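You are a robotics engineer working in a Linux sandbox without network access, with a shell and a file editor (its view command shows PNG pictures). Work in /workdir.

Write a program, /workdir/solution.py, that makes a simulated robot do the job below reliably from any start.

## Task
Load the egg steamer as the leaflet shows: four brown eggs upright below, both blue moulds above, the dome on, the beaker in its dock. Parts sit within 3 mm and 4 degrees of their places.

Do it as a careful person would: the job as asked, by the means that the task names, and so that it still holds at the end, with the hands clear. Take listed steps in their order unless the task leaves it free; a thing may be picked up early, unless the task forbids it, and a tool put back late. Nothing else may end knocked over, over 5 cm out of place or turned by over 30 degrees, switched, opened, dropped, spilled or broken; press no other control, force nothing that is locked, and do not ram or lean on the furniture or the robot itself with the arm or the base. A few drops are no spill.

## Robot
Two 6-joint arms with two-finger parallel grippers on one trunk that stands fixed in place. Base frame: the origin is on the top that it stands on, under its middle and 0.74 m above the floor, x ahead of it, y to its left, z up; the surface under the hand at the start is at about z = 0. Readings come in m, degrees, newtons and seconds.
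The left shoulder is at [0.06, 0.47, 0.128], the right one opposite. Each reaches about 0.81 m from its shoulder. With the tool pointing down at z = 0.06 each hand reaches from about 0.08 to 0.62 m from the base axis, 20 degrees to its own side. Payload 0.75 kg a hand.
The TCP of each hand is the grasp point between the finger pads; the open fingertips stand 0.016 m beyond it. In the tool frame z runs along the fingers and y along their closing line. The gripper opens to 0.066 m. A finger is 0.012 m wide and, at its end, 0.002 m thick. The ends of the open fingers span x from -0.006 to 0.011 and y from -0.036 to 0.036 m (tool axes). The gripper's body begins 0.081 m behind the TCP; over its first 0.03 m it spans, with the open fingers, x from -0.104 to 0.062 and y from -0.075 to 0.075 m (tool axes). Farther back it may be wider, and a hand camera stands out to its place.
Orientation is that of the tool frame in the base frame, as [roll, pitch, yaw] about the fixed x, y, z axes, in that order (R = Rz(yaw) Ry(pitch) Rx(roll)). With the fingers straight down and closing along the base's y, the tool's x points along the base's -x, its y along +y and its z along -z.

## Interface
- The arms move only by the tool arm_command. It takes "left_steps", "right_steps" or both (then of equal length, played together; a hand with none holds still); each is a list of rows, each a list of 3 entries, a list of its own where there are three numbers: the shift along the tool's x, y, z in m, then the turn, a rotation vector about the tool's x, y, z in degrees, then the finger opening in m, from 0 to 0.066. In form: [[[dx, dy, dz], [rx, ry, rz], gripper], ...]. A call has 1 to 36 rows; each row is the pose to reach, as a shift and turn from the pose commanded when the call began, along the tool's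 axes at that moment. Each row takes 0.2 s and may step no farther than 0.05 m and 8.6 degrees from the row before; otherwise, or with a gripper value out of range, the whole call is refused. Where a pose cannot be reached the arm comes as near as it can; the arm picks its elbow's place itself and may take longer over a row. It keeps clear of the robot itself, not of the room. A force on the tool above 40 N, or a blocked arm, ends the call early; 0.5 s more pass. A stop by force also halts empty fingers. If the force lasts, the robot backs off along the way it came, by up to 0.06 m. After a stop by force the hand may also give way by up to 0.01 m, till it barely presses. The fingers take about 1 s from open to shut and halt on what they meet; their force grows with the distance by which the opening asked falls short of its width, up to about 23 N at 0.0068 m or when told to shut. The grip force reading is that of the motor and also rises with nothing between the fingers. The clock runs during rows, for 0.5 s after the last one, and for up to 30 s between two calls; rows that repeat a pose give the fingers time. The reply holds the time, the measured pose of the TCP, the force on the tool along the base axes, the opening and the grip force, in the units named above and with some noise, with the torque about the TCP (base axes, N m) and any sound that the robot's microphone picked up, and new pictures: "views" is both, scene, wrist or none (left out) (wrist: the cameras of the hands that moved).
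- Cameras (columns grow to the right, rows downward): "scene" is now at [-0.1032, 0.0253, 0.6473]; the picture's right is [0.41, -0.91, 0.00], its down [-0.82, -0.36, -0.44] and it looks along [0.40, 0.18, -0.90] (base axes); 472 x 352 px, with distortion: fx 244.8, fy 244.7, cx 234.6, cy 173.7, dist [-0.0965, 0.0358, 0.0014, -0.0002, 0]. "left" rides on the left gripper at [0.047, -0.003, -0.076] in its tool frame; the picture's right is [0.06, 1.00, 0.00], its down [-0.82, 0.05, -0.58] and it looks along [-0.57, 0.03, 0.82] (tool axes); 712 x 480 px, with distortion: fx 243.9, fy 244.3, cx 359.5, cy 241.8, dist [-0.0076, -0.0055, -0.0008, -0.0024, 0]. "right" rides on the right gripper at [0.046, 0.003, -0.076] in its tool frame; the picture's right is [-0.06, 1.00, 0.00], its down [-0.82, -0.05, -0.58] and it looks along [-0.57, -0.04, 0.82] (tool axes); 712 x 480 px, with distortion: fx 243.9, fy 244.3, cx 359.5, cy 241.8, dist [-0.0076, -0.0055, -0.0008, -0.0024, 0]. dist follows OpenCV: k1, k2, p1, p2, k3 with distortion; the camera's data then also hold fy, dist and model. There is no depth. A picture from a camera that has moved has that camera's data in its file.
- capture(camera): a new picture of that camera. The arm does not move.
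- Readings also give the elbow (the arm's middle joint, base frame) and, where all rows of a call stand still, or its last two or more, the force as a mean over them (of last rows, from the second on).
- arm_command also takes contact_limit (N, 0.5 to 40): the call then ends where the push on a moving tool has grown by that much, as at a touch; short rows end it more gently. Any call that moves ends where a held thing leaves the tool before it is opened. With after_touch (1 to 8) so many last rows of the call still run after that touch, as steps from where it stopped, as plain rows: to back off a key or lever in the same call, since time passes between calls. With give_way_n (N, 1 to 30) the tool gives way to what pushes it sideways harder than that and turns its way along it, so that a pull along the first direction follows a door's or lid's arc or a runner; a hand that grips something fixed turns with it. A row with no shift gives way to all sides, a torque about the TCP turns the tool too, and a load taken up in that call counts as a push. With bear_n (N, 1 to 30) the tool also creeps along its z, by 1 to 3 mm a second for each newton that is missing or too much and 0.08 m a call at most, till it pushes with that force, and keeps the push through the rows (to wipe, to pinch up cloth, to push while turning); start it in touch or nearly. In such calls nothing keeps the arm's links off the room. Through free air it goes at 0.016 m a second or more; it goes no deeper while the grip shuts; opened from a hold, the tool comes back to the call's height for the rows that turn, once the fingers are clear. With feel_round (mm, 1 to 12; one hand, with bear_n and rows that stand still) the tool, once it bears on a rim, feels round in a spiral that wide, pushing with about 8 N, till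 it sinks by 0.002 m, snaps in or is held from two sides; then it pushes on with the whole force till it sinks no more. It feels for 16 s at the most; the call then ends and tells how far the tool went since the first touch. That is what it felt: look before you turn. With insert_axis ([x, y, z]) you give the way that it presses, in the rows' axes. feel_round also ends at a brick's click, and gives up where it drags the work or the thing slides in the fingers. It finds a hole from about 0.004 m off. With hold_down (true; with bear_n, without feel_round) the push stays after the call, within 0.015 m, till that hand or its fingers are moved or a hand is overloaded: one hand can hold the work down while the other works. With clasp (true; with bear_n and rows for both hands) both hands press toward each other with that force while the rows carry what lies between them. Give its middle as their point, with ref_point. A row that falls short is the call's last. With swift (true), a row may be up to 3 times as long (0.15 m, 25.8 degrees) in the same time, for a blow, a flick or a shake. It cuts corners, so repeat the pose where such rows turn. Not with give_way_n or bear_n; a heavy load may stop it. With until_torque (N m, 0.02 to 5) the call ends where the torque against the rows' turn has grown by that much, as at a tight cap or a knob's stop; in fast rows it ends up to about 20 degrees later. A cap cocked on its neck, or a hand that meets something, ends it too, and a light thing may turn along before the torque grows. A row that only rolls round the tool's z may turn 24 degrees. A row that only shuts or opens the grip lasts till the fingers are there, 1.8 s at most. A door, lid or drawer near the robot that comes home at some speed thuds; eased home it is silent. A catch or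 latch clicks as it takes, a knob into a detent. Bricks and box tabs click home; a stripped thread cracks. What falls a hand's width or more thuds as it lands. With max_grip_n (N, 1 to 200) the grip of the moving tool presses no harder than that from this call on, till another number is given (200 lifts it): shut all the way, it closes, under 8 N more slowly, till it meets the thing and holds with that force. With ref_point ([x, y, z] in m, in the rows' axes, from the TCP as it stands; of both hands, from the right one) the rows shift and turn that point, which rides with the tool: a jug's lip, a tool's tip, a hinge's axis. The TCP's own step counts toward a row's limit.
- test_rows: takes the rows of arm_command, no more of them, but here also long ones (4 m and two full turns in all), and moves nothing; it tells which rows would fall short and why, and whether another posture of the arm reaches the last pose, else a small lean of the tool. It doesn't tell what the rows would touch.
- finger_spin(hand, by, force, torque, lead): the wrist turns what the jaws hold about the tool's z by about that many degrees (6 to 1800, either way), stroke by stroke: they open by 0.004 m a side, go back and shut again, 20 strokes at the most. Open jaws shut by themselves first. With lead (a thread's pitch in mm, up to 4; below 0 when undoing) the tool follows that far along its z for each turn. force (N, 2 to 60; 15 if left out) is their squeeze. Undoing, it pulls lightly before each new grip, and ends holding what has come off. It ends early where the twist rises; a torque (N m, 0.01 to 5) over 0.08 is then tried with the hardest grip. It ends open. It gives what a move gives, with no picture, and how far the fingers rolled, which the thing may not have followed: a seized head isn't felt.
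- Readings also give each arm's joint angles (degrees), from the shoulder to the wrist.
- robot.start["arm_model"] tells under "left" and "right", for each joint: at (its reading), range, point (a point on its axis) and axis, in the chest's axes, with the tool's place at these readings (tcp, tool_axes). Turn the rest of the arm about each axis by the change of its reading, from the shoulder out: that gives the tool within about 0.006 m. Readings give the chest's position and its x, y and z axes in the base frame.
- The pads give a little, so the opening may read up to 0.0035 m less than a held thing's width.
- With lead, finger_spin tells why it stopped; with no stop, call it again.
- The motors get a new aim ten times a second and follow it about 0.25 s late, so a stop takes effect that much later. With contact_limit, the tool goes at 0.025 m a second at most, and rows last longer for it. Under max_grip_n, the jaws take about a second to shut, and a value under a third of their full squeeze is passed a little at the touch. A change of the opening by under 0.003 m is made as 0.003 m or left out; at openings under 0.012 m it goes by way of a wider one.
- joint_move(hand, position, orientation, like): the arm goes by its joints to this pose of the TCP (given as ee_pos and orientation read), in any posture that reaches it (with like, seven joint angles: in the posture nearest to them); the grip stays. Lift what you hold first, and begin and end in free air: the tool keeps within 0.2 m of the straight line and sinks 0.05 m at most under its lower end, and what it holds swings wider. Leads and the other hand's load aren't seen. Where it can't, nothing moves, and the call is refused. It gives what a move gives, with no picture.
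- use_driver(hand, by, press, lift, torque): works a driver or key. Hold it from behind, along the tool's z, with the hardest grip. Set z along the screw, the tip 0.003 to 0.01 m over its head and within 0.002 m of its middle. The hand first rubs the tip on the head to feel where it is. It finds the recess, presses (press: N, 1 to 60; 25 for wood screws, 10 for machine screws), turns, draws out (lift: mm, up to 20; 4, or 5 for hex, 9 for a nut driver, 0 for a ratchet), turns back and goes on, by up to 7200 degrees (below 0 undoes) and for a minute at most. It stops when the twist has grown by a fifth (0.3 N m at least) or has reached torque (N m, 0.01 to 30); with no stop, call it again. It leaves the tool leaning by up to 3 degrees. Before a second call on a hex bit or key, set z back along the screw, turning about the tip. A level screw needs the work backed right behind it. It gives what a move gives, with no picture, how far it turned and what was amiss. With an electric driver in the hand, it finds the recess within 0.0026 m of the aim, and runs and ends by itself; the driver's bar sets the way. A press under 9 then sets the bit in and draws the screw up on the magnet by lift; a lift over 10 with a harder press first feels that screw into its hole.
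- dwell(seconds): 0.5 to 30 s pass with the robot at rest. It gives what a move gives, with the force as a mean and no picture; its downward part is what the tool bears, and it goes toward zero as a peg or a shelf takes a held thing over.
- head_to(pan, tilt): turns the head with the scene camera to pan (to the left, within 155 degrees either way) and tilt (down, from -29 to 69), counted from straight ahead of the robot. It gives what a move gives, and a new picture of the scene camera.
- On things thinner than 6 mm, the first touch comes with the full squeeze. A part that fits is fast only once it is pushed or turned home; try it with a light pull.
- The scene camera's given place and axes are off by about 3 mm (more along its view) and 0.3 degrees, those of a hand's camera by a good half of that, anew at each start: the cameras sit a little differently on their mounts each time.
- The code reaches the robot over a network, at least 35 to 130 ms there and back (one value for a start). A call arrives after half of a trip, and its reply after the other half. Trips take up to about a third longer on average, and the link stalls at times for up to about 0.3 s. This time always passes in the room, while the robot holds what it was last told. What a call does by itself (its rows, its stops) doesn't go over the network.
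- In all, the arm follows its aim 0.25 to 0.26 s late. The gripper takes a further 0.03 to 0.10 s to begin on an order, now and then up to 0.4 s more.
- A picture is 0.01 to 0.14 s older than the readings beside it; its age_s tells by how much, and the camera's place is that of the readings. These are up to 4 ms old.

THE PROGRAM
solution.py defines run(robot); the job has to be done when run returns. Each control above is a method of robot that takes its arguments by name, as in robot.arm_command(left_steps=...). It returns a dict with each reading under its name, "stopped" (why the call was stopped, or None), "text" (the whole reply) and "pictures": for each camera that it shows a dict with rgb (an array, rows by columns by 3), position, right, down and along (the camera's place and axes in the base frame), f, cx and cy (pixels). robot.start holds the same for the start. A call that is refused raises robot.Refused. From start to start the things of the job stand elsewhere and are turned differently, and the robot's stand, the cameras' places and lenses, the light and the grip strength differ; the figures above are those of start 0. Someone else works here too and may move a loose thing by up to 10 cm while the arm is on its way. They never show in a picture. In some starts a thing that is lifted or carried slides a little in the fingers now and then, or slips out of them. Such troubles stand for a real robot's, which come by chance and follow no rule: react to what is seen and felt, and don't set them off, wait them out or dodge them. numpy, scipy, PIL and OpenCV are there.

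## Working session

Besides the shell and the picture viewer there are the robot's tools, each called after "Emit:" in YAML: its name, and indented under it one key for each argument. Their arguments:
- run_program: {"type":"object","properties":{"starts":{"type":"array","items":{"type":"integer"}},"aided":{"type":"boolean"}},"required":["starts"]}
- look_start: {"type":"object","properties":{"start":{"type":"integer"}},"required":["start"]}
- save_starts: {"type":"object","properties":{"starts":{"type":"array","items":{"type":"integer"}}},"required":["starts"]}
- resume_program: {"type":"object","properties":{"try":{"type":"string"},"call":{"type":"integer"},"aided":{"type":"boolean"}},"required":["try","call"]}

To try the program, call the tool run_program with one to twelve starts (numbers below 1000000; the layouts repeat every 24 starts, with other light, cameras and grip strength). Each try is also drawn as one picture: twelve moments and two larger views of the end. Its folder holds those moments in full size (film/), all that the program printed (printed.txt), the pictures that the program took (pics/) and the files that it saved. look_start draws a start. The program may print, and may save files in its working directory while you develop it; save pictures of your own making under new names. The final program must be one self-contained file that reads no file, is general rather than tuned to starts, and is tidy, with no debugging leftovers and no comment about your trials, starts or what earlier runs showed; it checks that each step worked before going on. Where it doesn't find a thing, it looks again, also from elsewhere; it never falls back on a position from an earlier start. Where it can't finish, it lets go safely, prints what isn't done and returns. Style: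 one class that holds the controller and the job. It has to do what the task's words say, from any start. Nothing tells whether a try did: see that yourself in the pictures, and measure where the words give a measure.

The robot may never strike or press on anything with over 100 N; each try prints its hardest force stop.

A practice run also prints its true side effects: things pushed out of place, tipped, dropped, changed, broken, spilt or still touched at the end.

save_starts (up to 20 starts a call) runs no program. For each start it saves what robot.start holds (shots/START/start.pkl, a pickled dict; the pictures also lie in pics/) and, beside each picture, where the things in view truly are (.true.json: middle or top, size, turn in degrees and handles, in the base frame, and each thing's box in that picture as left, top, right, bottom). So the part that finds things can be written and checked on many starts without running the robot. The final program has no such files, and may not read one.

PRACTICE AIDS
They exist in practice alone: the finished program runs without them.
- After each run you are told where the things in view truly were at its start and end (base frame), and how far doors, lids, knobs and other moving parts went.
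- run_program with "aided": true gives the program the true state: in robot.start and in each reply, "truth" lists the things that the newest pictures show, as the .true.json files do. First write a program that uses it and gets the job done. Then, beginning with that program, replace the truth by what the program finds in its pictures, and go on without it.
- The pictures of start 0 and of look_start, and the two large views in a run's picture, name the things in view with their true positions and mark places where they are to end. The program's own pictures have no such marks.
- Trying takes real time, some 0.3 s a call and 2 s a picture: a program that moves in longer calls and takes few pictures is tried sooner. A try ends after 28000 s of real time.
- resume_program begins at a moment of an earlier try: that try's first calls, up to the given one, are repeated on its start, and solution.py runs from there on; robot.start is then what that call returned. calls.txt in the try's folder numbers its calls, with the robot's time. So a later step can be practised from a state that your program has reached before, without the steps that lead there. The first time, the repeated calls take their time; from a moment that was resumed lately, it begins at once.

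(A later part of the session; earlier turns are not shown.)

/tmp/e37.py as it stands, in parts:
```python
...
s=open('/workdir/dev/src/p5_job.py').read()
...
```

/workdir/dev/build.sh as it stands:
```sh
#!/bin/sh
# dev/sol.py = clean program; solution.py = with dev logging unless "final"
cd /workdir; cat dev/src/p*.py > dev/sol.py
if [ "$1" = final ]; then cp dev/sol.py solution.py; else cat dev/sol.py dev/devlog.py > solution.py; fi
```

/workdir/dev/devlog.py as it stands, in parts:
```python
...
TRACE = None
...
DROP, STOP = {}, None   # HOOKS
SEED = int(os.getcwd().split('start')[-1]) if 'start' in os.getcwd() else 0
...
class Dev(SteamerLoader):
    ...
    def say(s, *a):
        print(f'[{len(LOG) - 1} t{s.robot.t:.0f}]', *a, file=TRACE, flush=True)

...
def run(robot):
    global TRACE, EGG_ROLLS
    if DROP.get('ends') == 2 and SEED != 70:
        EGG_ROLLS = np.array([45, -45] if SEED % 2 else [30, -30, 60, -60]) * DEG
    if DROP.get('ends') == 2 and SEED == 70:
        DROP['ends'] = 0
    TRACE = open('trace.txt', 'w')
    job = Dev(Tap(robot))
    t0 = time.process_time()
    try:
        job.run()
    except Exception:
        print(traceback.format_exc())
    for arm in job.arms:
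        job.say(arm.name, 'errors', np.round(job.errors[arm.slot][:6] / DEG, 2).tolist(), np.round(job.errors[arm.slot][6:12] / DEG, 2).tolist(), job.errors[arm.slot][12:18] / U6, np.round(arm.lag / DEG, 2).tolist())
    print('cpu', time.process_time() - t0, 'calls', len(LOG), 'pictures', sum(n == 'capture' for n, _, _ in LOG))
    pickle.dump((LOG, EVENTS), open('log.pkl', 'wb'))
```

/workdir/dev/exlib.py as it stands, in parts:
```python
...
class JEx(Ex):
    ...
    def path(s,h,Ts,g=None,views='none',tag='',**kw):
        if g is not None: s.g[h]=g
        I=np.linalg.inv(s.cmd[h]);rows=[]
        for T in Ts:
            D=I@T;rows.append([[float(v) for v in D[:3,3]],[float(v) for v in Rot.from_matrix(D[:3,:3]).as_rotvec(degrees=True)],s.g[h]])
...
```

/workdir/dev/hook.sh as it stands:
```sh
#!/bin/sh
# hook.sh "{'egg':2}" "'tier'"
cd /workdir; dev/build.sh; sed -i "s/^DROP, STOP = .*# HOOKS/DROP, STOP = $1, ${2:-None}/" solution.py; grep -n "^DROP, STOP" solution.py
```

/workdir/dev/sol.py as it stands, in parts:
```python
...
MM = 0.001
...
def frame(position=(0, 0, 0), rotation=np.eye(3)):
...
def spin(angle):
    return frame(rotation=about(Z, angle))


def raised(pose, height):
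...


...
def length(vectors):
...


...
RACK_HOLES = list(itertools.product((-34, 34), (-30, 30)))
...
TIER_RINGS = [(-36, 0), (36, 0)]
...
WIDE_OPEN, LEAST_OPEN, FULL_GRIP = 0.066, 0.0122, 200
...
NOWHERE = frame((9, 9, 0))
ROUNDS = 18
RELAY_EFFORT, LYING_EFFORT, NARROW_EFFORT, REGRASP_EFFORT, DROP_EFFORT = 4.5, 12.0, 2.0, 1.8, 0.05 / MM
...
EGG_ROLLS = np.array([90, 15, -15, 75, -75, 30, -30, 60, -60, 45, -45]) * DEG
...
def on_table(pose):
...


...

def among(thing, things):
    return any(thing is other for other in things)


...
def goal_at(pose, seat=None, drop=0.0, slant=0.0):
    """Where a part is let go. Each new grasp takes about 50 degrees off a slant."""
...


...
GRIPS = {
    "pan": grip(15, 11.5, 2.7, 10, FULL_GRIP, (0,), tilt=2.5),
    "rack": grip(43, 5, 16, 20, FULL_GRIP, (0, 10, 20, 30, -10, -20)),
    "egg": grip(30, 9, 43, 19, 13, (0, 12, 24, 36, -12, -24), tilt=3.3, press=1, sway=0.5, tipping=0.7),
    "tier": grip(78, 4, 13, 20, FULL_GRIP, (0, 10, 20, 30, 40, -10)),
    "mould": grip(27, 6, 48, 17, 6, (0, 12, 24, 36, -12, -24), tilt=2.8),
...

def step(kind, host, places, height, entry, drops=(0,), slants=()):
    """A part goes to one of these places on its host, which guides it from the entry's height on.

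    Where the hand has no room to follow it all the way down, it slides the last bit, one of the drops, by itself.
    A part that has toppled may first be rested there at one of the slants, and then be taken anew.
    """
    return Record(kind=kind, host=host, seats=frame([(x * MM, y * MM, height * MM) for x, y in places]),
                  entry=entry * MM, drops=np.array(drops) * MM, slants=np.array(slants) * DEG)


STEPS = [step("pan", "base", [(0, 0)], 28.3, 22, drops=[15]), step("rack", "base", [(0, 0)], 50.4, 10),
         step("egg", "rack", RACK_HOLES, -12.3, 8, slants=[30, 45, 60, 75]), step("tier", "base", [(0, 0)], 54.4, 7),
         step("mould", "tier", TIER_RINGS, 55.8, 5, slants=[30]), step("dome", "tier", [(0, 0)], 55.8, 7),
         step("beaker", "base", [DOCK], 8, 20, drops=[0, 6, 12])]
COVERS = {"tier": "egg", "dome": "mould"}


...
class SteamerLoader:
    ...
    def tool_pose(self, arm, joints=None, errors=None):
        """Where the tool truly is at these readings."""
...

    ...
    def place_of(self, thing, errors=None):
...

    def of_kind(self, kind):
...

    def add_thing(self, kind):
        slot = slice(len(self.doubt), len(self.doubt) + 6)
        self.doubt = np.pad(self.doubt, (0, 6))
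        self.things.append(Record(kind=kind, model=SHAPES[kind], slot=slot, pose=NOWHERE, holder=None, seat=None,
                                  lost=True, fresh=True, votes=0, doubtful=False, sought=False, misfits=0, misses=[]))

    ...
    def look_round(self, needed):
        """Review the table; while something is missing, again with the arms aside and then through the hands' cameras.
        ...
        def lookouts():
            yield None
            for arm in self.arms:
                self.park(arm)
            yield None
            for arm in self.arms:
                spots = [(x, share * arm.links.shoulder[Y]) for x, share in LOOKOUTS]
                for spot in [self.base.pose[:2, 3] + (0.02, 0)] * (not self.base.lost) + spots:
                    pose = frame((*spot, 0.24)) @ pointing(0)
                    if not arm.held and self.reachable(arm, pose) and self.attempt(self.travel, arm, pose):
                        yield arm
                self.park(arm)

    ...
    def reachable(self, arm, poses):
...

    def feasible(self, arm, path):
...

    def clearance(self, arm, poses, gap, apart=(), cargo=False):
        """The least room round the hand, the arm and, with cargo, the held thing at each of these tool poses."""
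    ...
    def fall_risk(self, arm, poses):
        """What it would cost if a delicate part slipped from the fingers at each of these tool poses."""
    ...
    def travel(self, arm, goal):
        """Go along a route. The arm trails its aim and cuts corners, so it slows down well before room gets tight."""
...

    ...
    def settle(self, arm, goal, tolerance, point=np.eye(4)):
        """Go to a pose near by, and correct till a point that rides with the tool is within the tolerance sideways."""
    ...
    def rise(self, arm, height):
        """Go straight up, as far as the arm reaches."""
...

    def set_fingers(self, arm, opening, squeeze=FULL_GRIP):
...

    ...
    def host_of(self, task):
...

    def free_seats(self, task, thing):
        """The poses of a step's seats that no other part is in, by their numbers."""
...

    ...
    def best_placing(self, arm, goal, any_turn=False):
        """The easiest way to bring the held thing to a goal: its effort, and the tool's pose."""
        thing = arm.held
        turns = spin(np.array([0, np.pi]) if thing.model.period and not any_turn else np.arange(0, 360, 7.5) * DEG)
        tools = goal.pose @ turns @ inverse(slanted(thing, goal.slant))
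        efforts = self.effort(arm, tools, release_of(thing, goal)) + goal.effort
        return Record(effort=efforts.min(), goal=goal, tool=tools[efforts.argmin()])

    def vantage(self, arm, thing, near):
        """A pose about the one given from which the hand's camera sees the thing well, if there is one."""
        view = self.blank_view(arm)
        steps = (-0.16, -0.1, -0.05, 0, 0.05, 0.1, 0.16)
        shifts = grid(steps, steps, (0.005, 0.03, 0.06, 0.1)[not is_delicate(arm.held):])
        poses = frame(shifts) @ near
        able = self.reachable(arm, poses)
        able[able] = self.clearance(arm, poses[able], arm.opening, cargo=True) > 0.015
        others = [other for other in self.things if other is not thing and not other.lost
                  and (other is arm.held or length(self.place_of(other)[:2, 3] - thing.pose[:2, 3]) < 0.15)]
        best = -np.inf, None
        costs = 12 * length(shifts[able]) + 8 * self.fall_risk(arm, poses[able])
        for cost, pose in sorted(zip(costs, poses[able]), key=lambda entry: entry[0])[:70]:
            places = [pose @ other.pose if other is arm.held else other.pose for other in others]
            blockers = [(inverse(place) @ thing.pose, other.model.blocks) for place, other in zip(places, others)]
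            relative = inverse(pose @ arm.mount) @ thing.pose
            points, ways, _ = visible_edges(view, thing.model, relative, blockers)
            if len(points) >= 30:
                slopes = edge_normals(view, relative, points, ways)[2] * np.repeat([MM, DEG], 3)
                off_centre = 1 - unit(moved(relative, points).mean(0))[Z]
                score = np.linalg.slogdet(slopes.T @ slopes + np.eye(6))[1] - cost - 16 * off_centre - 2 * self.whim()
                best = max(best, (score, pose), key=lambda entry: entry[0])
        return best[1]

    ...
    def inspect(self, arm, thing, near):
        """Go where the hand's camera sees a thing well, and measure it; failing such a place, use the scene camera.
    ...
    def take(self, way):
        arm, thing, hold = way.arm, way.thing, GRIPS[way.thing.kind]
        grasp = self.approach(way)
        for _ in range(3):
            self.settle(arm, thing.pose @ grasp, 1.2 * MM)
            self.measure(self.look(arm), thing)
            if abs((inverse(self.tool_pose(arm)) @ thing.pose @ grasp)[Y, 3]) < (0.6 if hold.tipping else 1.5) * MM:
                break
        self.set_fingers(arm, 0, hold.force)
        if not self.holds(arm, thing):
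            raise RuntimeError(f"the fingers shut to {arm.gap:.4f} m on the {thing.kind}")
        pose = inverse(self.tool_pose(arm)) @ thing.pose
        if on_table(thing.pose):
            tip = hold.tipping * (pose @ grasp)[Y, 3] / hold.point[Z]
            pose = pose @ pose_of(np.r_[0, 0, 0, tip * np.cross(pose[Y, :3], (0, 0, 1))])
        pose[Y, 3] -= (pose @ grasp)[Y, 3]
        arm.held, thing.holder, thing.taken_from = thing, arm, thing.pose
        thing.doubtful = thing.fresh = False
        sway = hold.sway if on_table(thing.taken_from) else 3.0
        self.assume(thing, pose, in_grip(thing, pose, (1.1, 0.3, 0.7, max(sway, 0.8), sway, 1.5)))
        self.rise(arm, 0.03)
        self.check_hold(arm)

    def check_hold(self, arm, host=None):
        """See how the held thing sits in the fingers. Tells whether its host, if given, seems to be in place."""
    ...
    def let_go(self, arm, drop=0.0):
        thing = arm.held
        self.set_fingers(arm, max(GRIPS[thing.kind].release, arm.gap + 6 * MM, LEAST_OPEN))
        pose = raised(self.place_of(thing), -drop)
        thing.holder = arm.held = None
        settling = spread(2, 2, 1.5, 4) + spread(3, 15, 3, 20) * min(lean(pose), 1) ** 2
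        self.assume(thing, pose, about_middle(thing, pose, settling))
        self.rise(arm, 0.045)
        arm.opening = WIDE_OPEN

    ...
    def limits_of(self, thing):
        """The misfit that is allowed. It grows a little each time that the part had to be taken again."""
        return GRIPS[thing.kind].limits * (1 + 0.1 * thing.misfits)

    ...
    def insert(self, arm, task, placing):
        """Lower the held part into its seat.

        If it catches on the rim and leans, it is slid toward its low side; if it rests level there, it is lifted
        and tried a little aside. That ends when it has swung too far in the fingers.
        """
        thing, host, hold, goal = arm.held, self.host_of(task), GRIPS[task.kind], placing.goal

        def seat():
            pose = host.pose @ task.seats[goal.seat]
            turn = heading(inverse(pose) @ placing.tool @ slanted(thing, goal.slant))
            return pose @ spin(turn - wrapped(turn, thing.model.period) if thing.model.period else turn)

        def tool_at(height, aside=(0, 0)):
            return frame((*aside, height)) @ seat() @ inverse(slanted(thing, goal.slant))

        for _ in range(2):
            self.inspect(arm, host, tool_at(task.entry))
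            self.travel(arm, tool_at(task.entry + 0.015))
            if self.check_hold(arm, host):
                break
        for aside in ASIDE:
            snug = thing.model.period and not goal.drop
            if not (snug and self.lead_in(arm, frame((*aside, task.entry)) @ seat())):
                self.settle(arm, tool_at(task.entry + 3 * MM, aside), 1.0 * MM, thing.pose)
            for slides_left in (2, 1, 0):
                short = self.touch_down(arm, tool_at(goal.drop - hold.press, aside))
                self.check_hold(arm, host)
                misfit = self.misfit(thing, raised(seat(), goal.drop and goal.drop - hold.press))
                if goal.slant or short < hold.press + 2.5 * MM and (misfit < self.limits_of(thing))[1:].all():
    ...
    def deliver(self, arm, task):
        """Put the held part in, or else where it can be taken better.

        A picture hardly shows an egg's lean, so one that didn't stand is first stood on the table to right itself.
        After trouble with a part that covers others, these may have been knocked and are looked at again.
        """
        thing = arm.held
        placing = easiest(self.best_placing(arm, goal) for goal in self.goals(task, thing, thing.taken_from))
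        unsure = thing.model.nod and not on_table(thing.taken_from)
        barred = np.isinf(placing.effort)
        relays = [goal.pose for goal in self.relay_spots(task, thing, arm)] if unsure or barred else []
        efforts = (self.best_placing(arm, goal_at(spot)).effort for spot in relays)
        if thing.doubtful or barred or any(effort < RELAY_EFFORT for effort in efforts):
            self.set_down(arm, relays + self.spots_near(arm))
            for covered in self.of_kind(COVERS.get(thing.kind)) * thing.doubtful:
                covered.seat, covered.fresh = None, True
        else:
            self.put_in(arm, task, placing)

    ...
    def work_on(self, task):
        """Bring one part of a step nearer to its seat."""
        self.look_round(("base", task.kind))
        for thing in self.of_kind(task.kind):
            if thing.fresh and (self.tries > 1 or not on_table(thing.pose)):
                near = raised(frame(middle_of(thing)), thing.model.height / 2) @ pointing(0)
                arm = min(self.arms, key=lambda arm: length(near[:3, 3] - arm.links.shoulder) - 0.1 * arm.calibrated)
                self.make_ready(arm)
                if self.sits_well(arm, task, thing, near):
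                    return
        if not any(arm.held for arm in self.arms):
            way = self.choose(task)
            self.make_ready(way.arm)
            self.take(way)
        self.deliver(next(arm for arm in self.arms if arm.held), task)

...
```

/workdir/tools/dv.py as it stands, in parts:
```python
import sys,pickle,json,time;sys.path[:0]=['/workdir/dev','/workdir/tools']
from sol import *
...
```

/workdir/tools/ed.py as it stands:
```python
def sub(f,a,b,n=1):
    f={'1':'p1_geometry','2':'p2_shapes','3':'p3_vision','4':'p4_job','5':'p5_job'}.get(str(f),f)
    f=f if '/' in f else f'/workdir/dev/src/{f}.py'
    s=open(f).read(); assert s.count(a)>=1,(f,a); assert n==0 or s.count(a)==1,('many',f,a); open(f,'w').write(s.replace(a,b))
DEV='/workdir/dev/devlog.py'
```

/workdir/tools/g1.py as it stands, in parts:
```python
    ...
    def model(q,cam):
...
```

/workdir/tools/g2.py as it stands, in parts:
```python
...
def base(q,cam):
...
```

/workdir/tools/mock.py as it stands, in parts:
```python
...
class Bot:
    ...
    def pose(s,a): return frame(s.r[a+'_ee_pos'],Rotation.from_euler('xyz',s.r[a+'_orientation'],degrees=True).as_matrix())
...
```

```bash
cd /workdir; cp -r dev/src dev/src_044; cat > /tmp/e4.py <<'E'
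import sys; sys.path.insert(0,'/workdir/tools')
from ed import *
sub(4,'''def step(kind, host, places, height, entry, drops=(0,), slants=()):
    """A part goes to one of these places on its host, which guides it from the entry's height on.

    Where''','''def step(kind, host, places, height, entry, over=0, drops=(0,), slants=()):
    """A part goes to one of these places on its host, which guides it from the entry's height on.

    If it goes over other parts, it is clear of them from the second height on.
    Where''')
sub(4,'''entry=entry * MM, drops''','''entry=entry * MM, over=over * MM, drops''')
sub(4,'''         step("egg", "rack", RACK_HOLES, -12.3, 8, slants=[30, 45, 60, 75]), step("tier", "base", [(0, 0)], 54.4, 7),
         step("mould", "tier", TIER_RINGS, 55.8, 5, slants=[30]), step("dome", "tier", [(0, 0)], 55.8, 7),
''','''         step("egg", "rack", RACK_HOLES, -12.3, 8, slants=[30, 45, 60, 75]),
         step("tier", "base", [(0, 0)], 54.4, 7, over=46), step("mould", "tier", TIER_RINGS, 55.8, 5, slants=[30]),
         step("dome", "tier", [(0, 0)], 55.8, 7, over=36),
''')
sub(4,'''COVERS = {"tier": "egg", "dome": "mould"}
''','''# What a part may knock if it falls on the steamer or doesn't go in.
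AT_RISK = {"egg": "egg", "tier": "egg", "mould": "mould", "dome": "mould"}
''')
sub(4,'''sought=False, misfits=0, misses=[]))''','''sought=False, misfits=0, misses=[],
                                  taken_from=NOWHERE))''')
sub(4,'''def among(thing, things):''','''def is_unsure(thing):
    """Whether it is an egg that didn't stand when it was taken. A picture hardly shows how it leans in the fingers."""
    return bool(thing.model.nod) and not on_table(thing.taken_from)


def among(thing, things):''')
sub(4,'''                for spot in [self.base.pose[:2, 3] + (0.02, 0)] * (not self.base.lost) + spots:
''','''                arm.opening = arm.opening if arm.held else WIDE_OPEN
                for spot in [self.base.pose[:2, 3] + (0.02, 0)] * (not self.base.lost) + spots:
''')
sub(4,'ROUNDS = 18','ROUNDS = 22')
sub(5,'''        """A pose about the one given from which the hand's camera sees the thing well, if there is one."""''',
'''        """A pose about the one given from which the hand's camera sees the thing well, if there is one.

        A held part isn't carried farther than it has to be.
        """''')
sub(5,'''        costs = 12 * length(shifts[able]) + 8 * self.fall_risk(arm, poses[able])
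''','''        carry = length((poses[able] - self.tool_pose(arm))[:, :2, 3]) * bool(arm.held)
        costs = 12 * length(shifts[able]) + 8 * (carry + self.fall_risk(arm, poses[able]))
''')
sub(5,'''        thing.doubtful = thing.fresh = False
''','''        thing.fresh = False
''')
sub(5,'''        """The misfit that is allowed. It grows a little each time that the part had to be taken again."""
        return GRIPS[thing.kind].limits * (1 + 0.1 * thing.misfits)''','''        """The misfit that is allowed. It grows a little each time that the part had to be taken again."""
        return GRIPS[thing.kind].limits * (1 + 0.1 * thing.misfits - 0.2 * is_unsure(thing))''')
sub(5,'''        """Lower the held part into its seat.

        If it catches''','''        """Check the held part while it is clear of all others, and lower it into its seat.

        If it catches''')
sub(5,'''            self.travel(arm, tool_at(task.entry + 0.015))
            if self.check_hold(arm, host):
                break
''','''            self.travel(arm, self.feasible(arm, tool_at(max(task.entry, task.over) + 0.015)[None])[0])
            if self.check_hold(arm, host):
                break
        if task.over:
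            self.settle(arm, tool_at(task.over), 1.0 * MM, thing.pose)
''')
sub(5,'''        """Put the held part in, or else where it can be taken better.

        A picture hardly shows an egg's lean, so one that didn't stand is first stood on the table to right itself.
        After trouble with a part that covers others, these may have been knocked and are looked at again.
        """
''','''        """Put the held part in, or else where it can be taken better. On the table, an egg rights itself."""
''')
sub(5,'''        unsure = thing.model.nod and not on_table(thing.taken_from)
''','')
sub(5,'''if unsure or barred else []''','''if is_unsure(thing) or barred else []''')
sub(5,'''            for covered in self.of_kind(COVERS.get(thing.kind)) * thing.doubtful:
                covered.seat, covered.fresh = None, True
''','')
sub(5,'''        """Bring one part of a step nearer to its seat."""
        self.look_round(("base", task.kind))
''','''        """Bring one part of a step nearer to its seat.

        After trouble with a part, those that it may have knocked count as loose till they are seen to sit well.
        If it goes over them, it has to be back on the table for that.
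        """
        self.look_round(("base", task.kind))
        for thing in self.of_kind(task.kind):
            if thing.doubtful and not thing.holder and (on_table(thing.pose) or not task.over):
                thing.doubtful = False
                for other in self.of_kind(AT_RISK.get(task.kind)):
                    other.seat, other.fresh = None, other.fresh or other.seat is not None
                return
''')
sub(5,'''                thing.holder = arm.held = None
            if not arm.held and arm.opening == 0:''','''                thing.holder = arm.held = None
                thing.doubtful = length((thing.pose - self.base.pose)[:2, 3]) < 0.11 + thing.model.radius
            if not arm.held and arm.opening == 0:''')
sub(DEV,'''        thing = arm.held
        if DROP.get(thing.kind) and not''','''        thing = arm.held
        if thing.kind in DROP.get('over', ()) and not getattr(thing, 'dropped', 0):
            thing.dropped = 1
            rg = np.random.default_rng(SEED * 10 + len(thing.kind) + DROP.get('seed', 0) + (thing.kind == 'rack') * 3 + (thing.kind == 'dome') * 4)
            seat = next(iter(s.free_seats(task, thing).values()))
            s.inspect(arm, s.host_of(task), raised(s.best_placing(arm, goal_at(seat, 0, task.drops[0])).tool, task.entry))
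            for _ in range(50):
                a = np.arctan2(*(thing.taken_from - seat)[1::-1, 3]) + rg.normal() * 0.7
                p = frame(rg.uniform(0.015, 0.11 if thing.model.period else 0.05) * np.array([np.cos(a), np.sin(a), 0])) @ seat @ spin(rg.normal() * 0.2)
                pl = s.best_placing(arm, goal_at(raised(p, 0.05)))
                tools = frame(np.arange(-0.03, 0.06, 0.004)[:, None] * [0, 0, 1]) @ pl.tool
                ok = (s.clearance(arm, tools, 0.066, cargo=True) > 0.02) & s.reachable(arm, tools)
                if ok[-1]:
                    s.travel(arm, tools[len(ok) - np.cumprod(ok[::-1]).sum()])
                    s.say('FORCED TAKE', thing.kind, (s.place_of(thing) - seat)[:3, 3] * 1e3)
                    s.set_fingers(arm, GRIPS[thing.kind].width + 0.025)
                    s.robot.dwell(seconds=1)
                    s.rise(arm, 0.03)
                    s.set_fingers(arm, 0)
                    raise RuntimeError('DEV drop')
        if DROP.get(thing.kind) and not''')
sub(DEV,'''    global TRACE, EGG_ROLLS
''','''    global TRACE, EGG_ROLLS, ROUNDS
    ROUNDS = DROP.get('rounds', ROUNDS)
    if isinstance(DROP.get('over'), dict):
        DROP.update(DROP['over'][SEED % len(DROP['over'])])
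''')
E
python /tmp/e4.py; dev/hook.sh "{'rounds':3,'over':{0:{'over':('pan','rack'),'skip':('egg','tier','mould','dome','beaker')},1:{'over':('rack',),'skip':('pan','egg','tier','mould','dome','beaker')},2:{'over':('tier',),'skip':('pan','mould','dome','beaker')},3:{'over':('dome',),'skip':('pan','egg','beaker')}}}"; awk 'length($0)>120' dev/sol.py; python -c "import solution"
```

```text
2054:DROP, STOP = {'rounds':3,'over':{0:{'over':('pan','rack'),'skip':('egg','tier','mould','dome','beaker')},1:{'over':('rack',),'skip':('pan','egg','tier','mould','dome','beaker')},2:{'over':('tier',),'skip':('pan','mould','dome','beaker')},3:{'over':('dome',),'skip':('pan','egg','beaker')}}}, None
```

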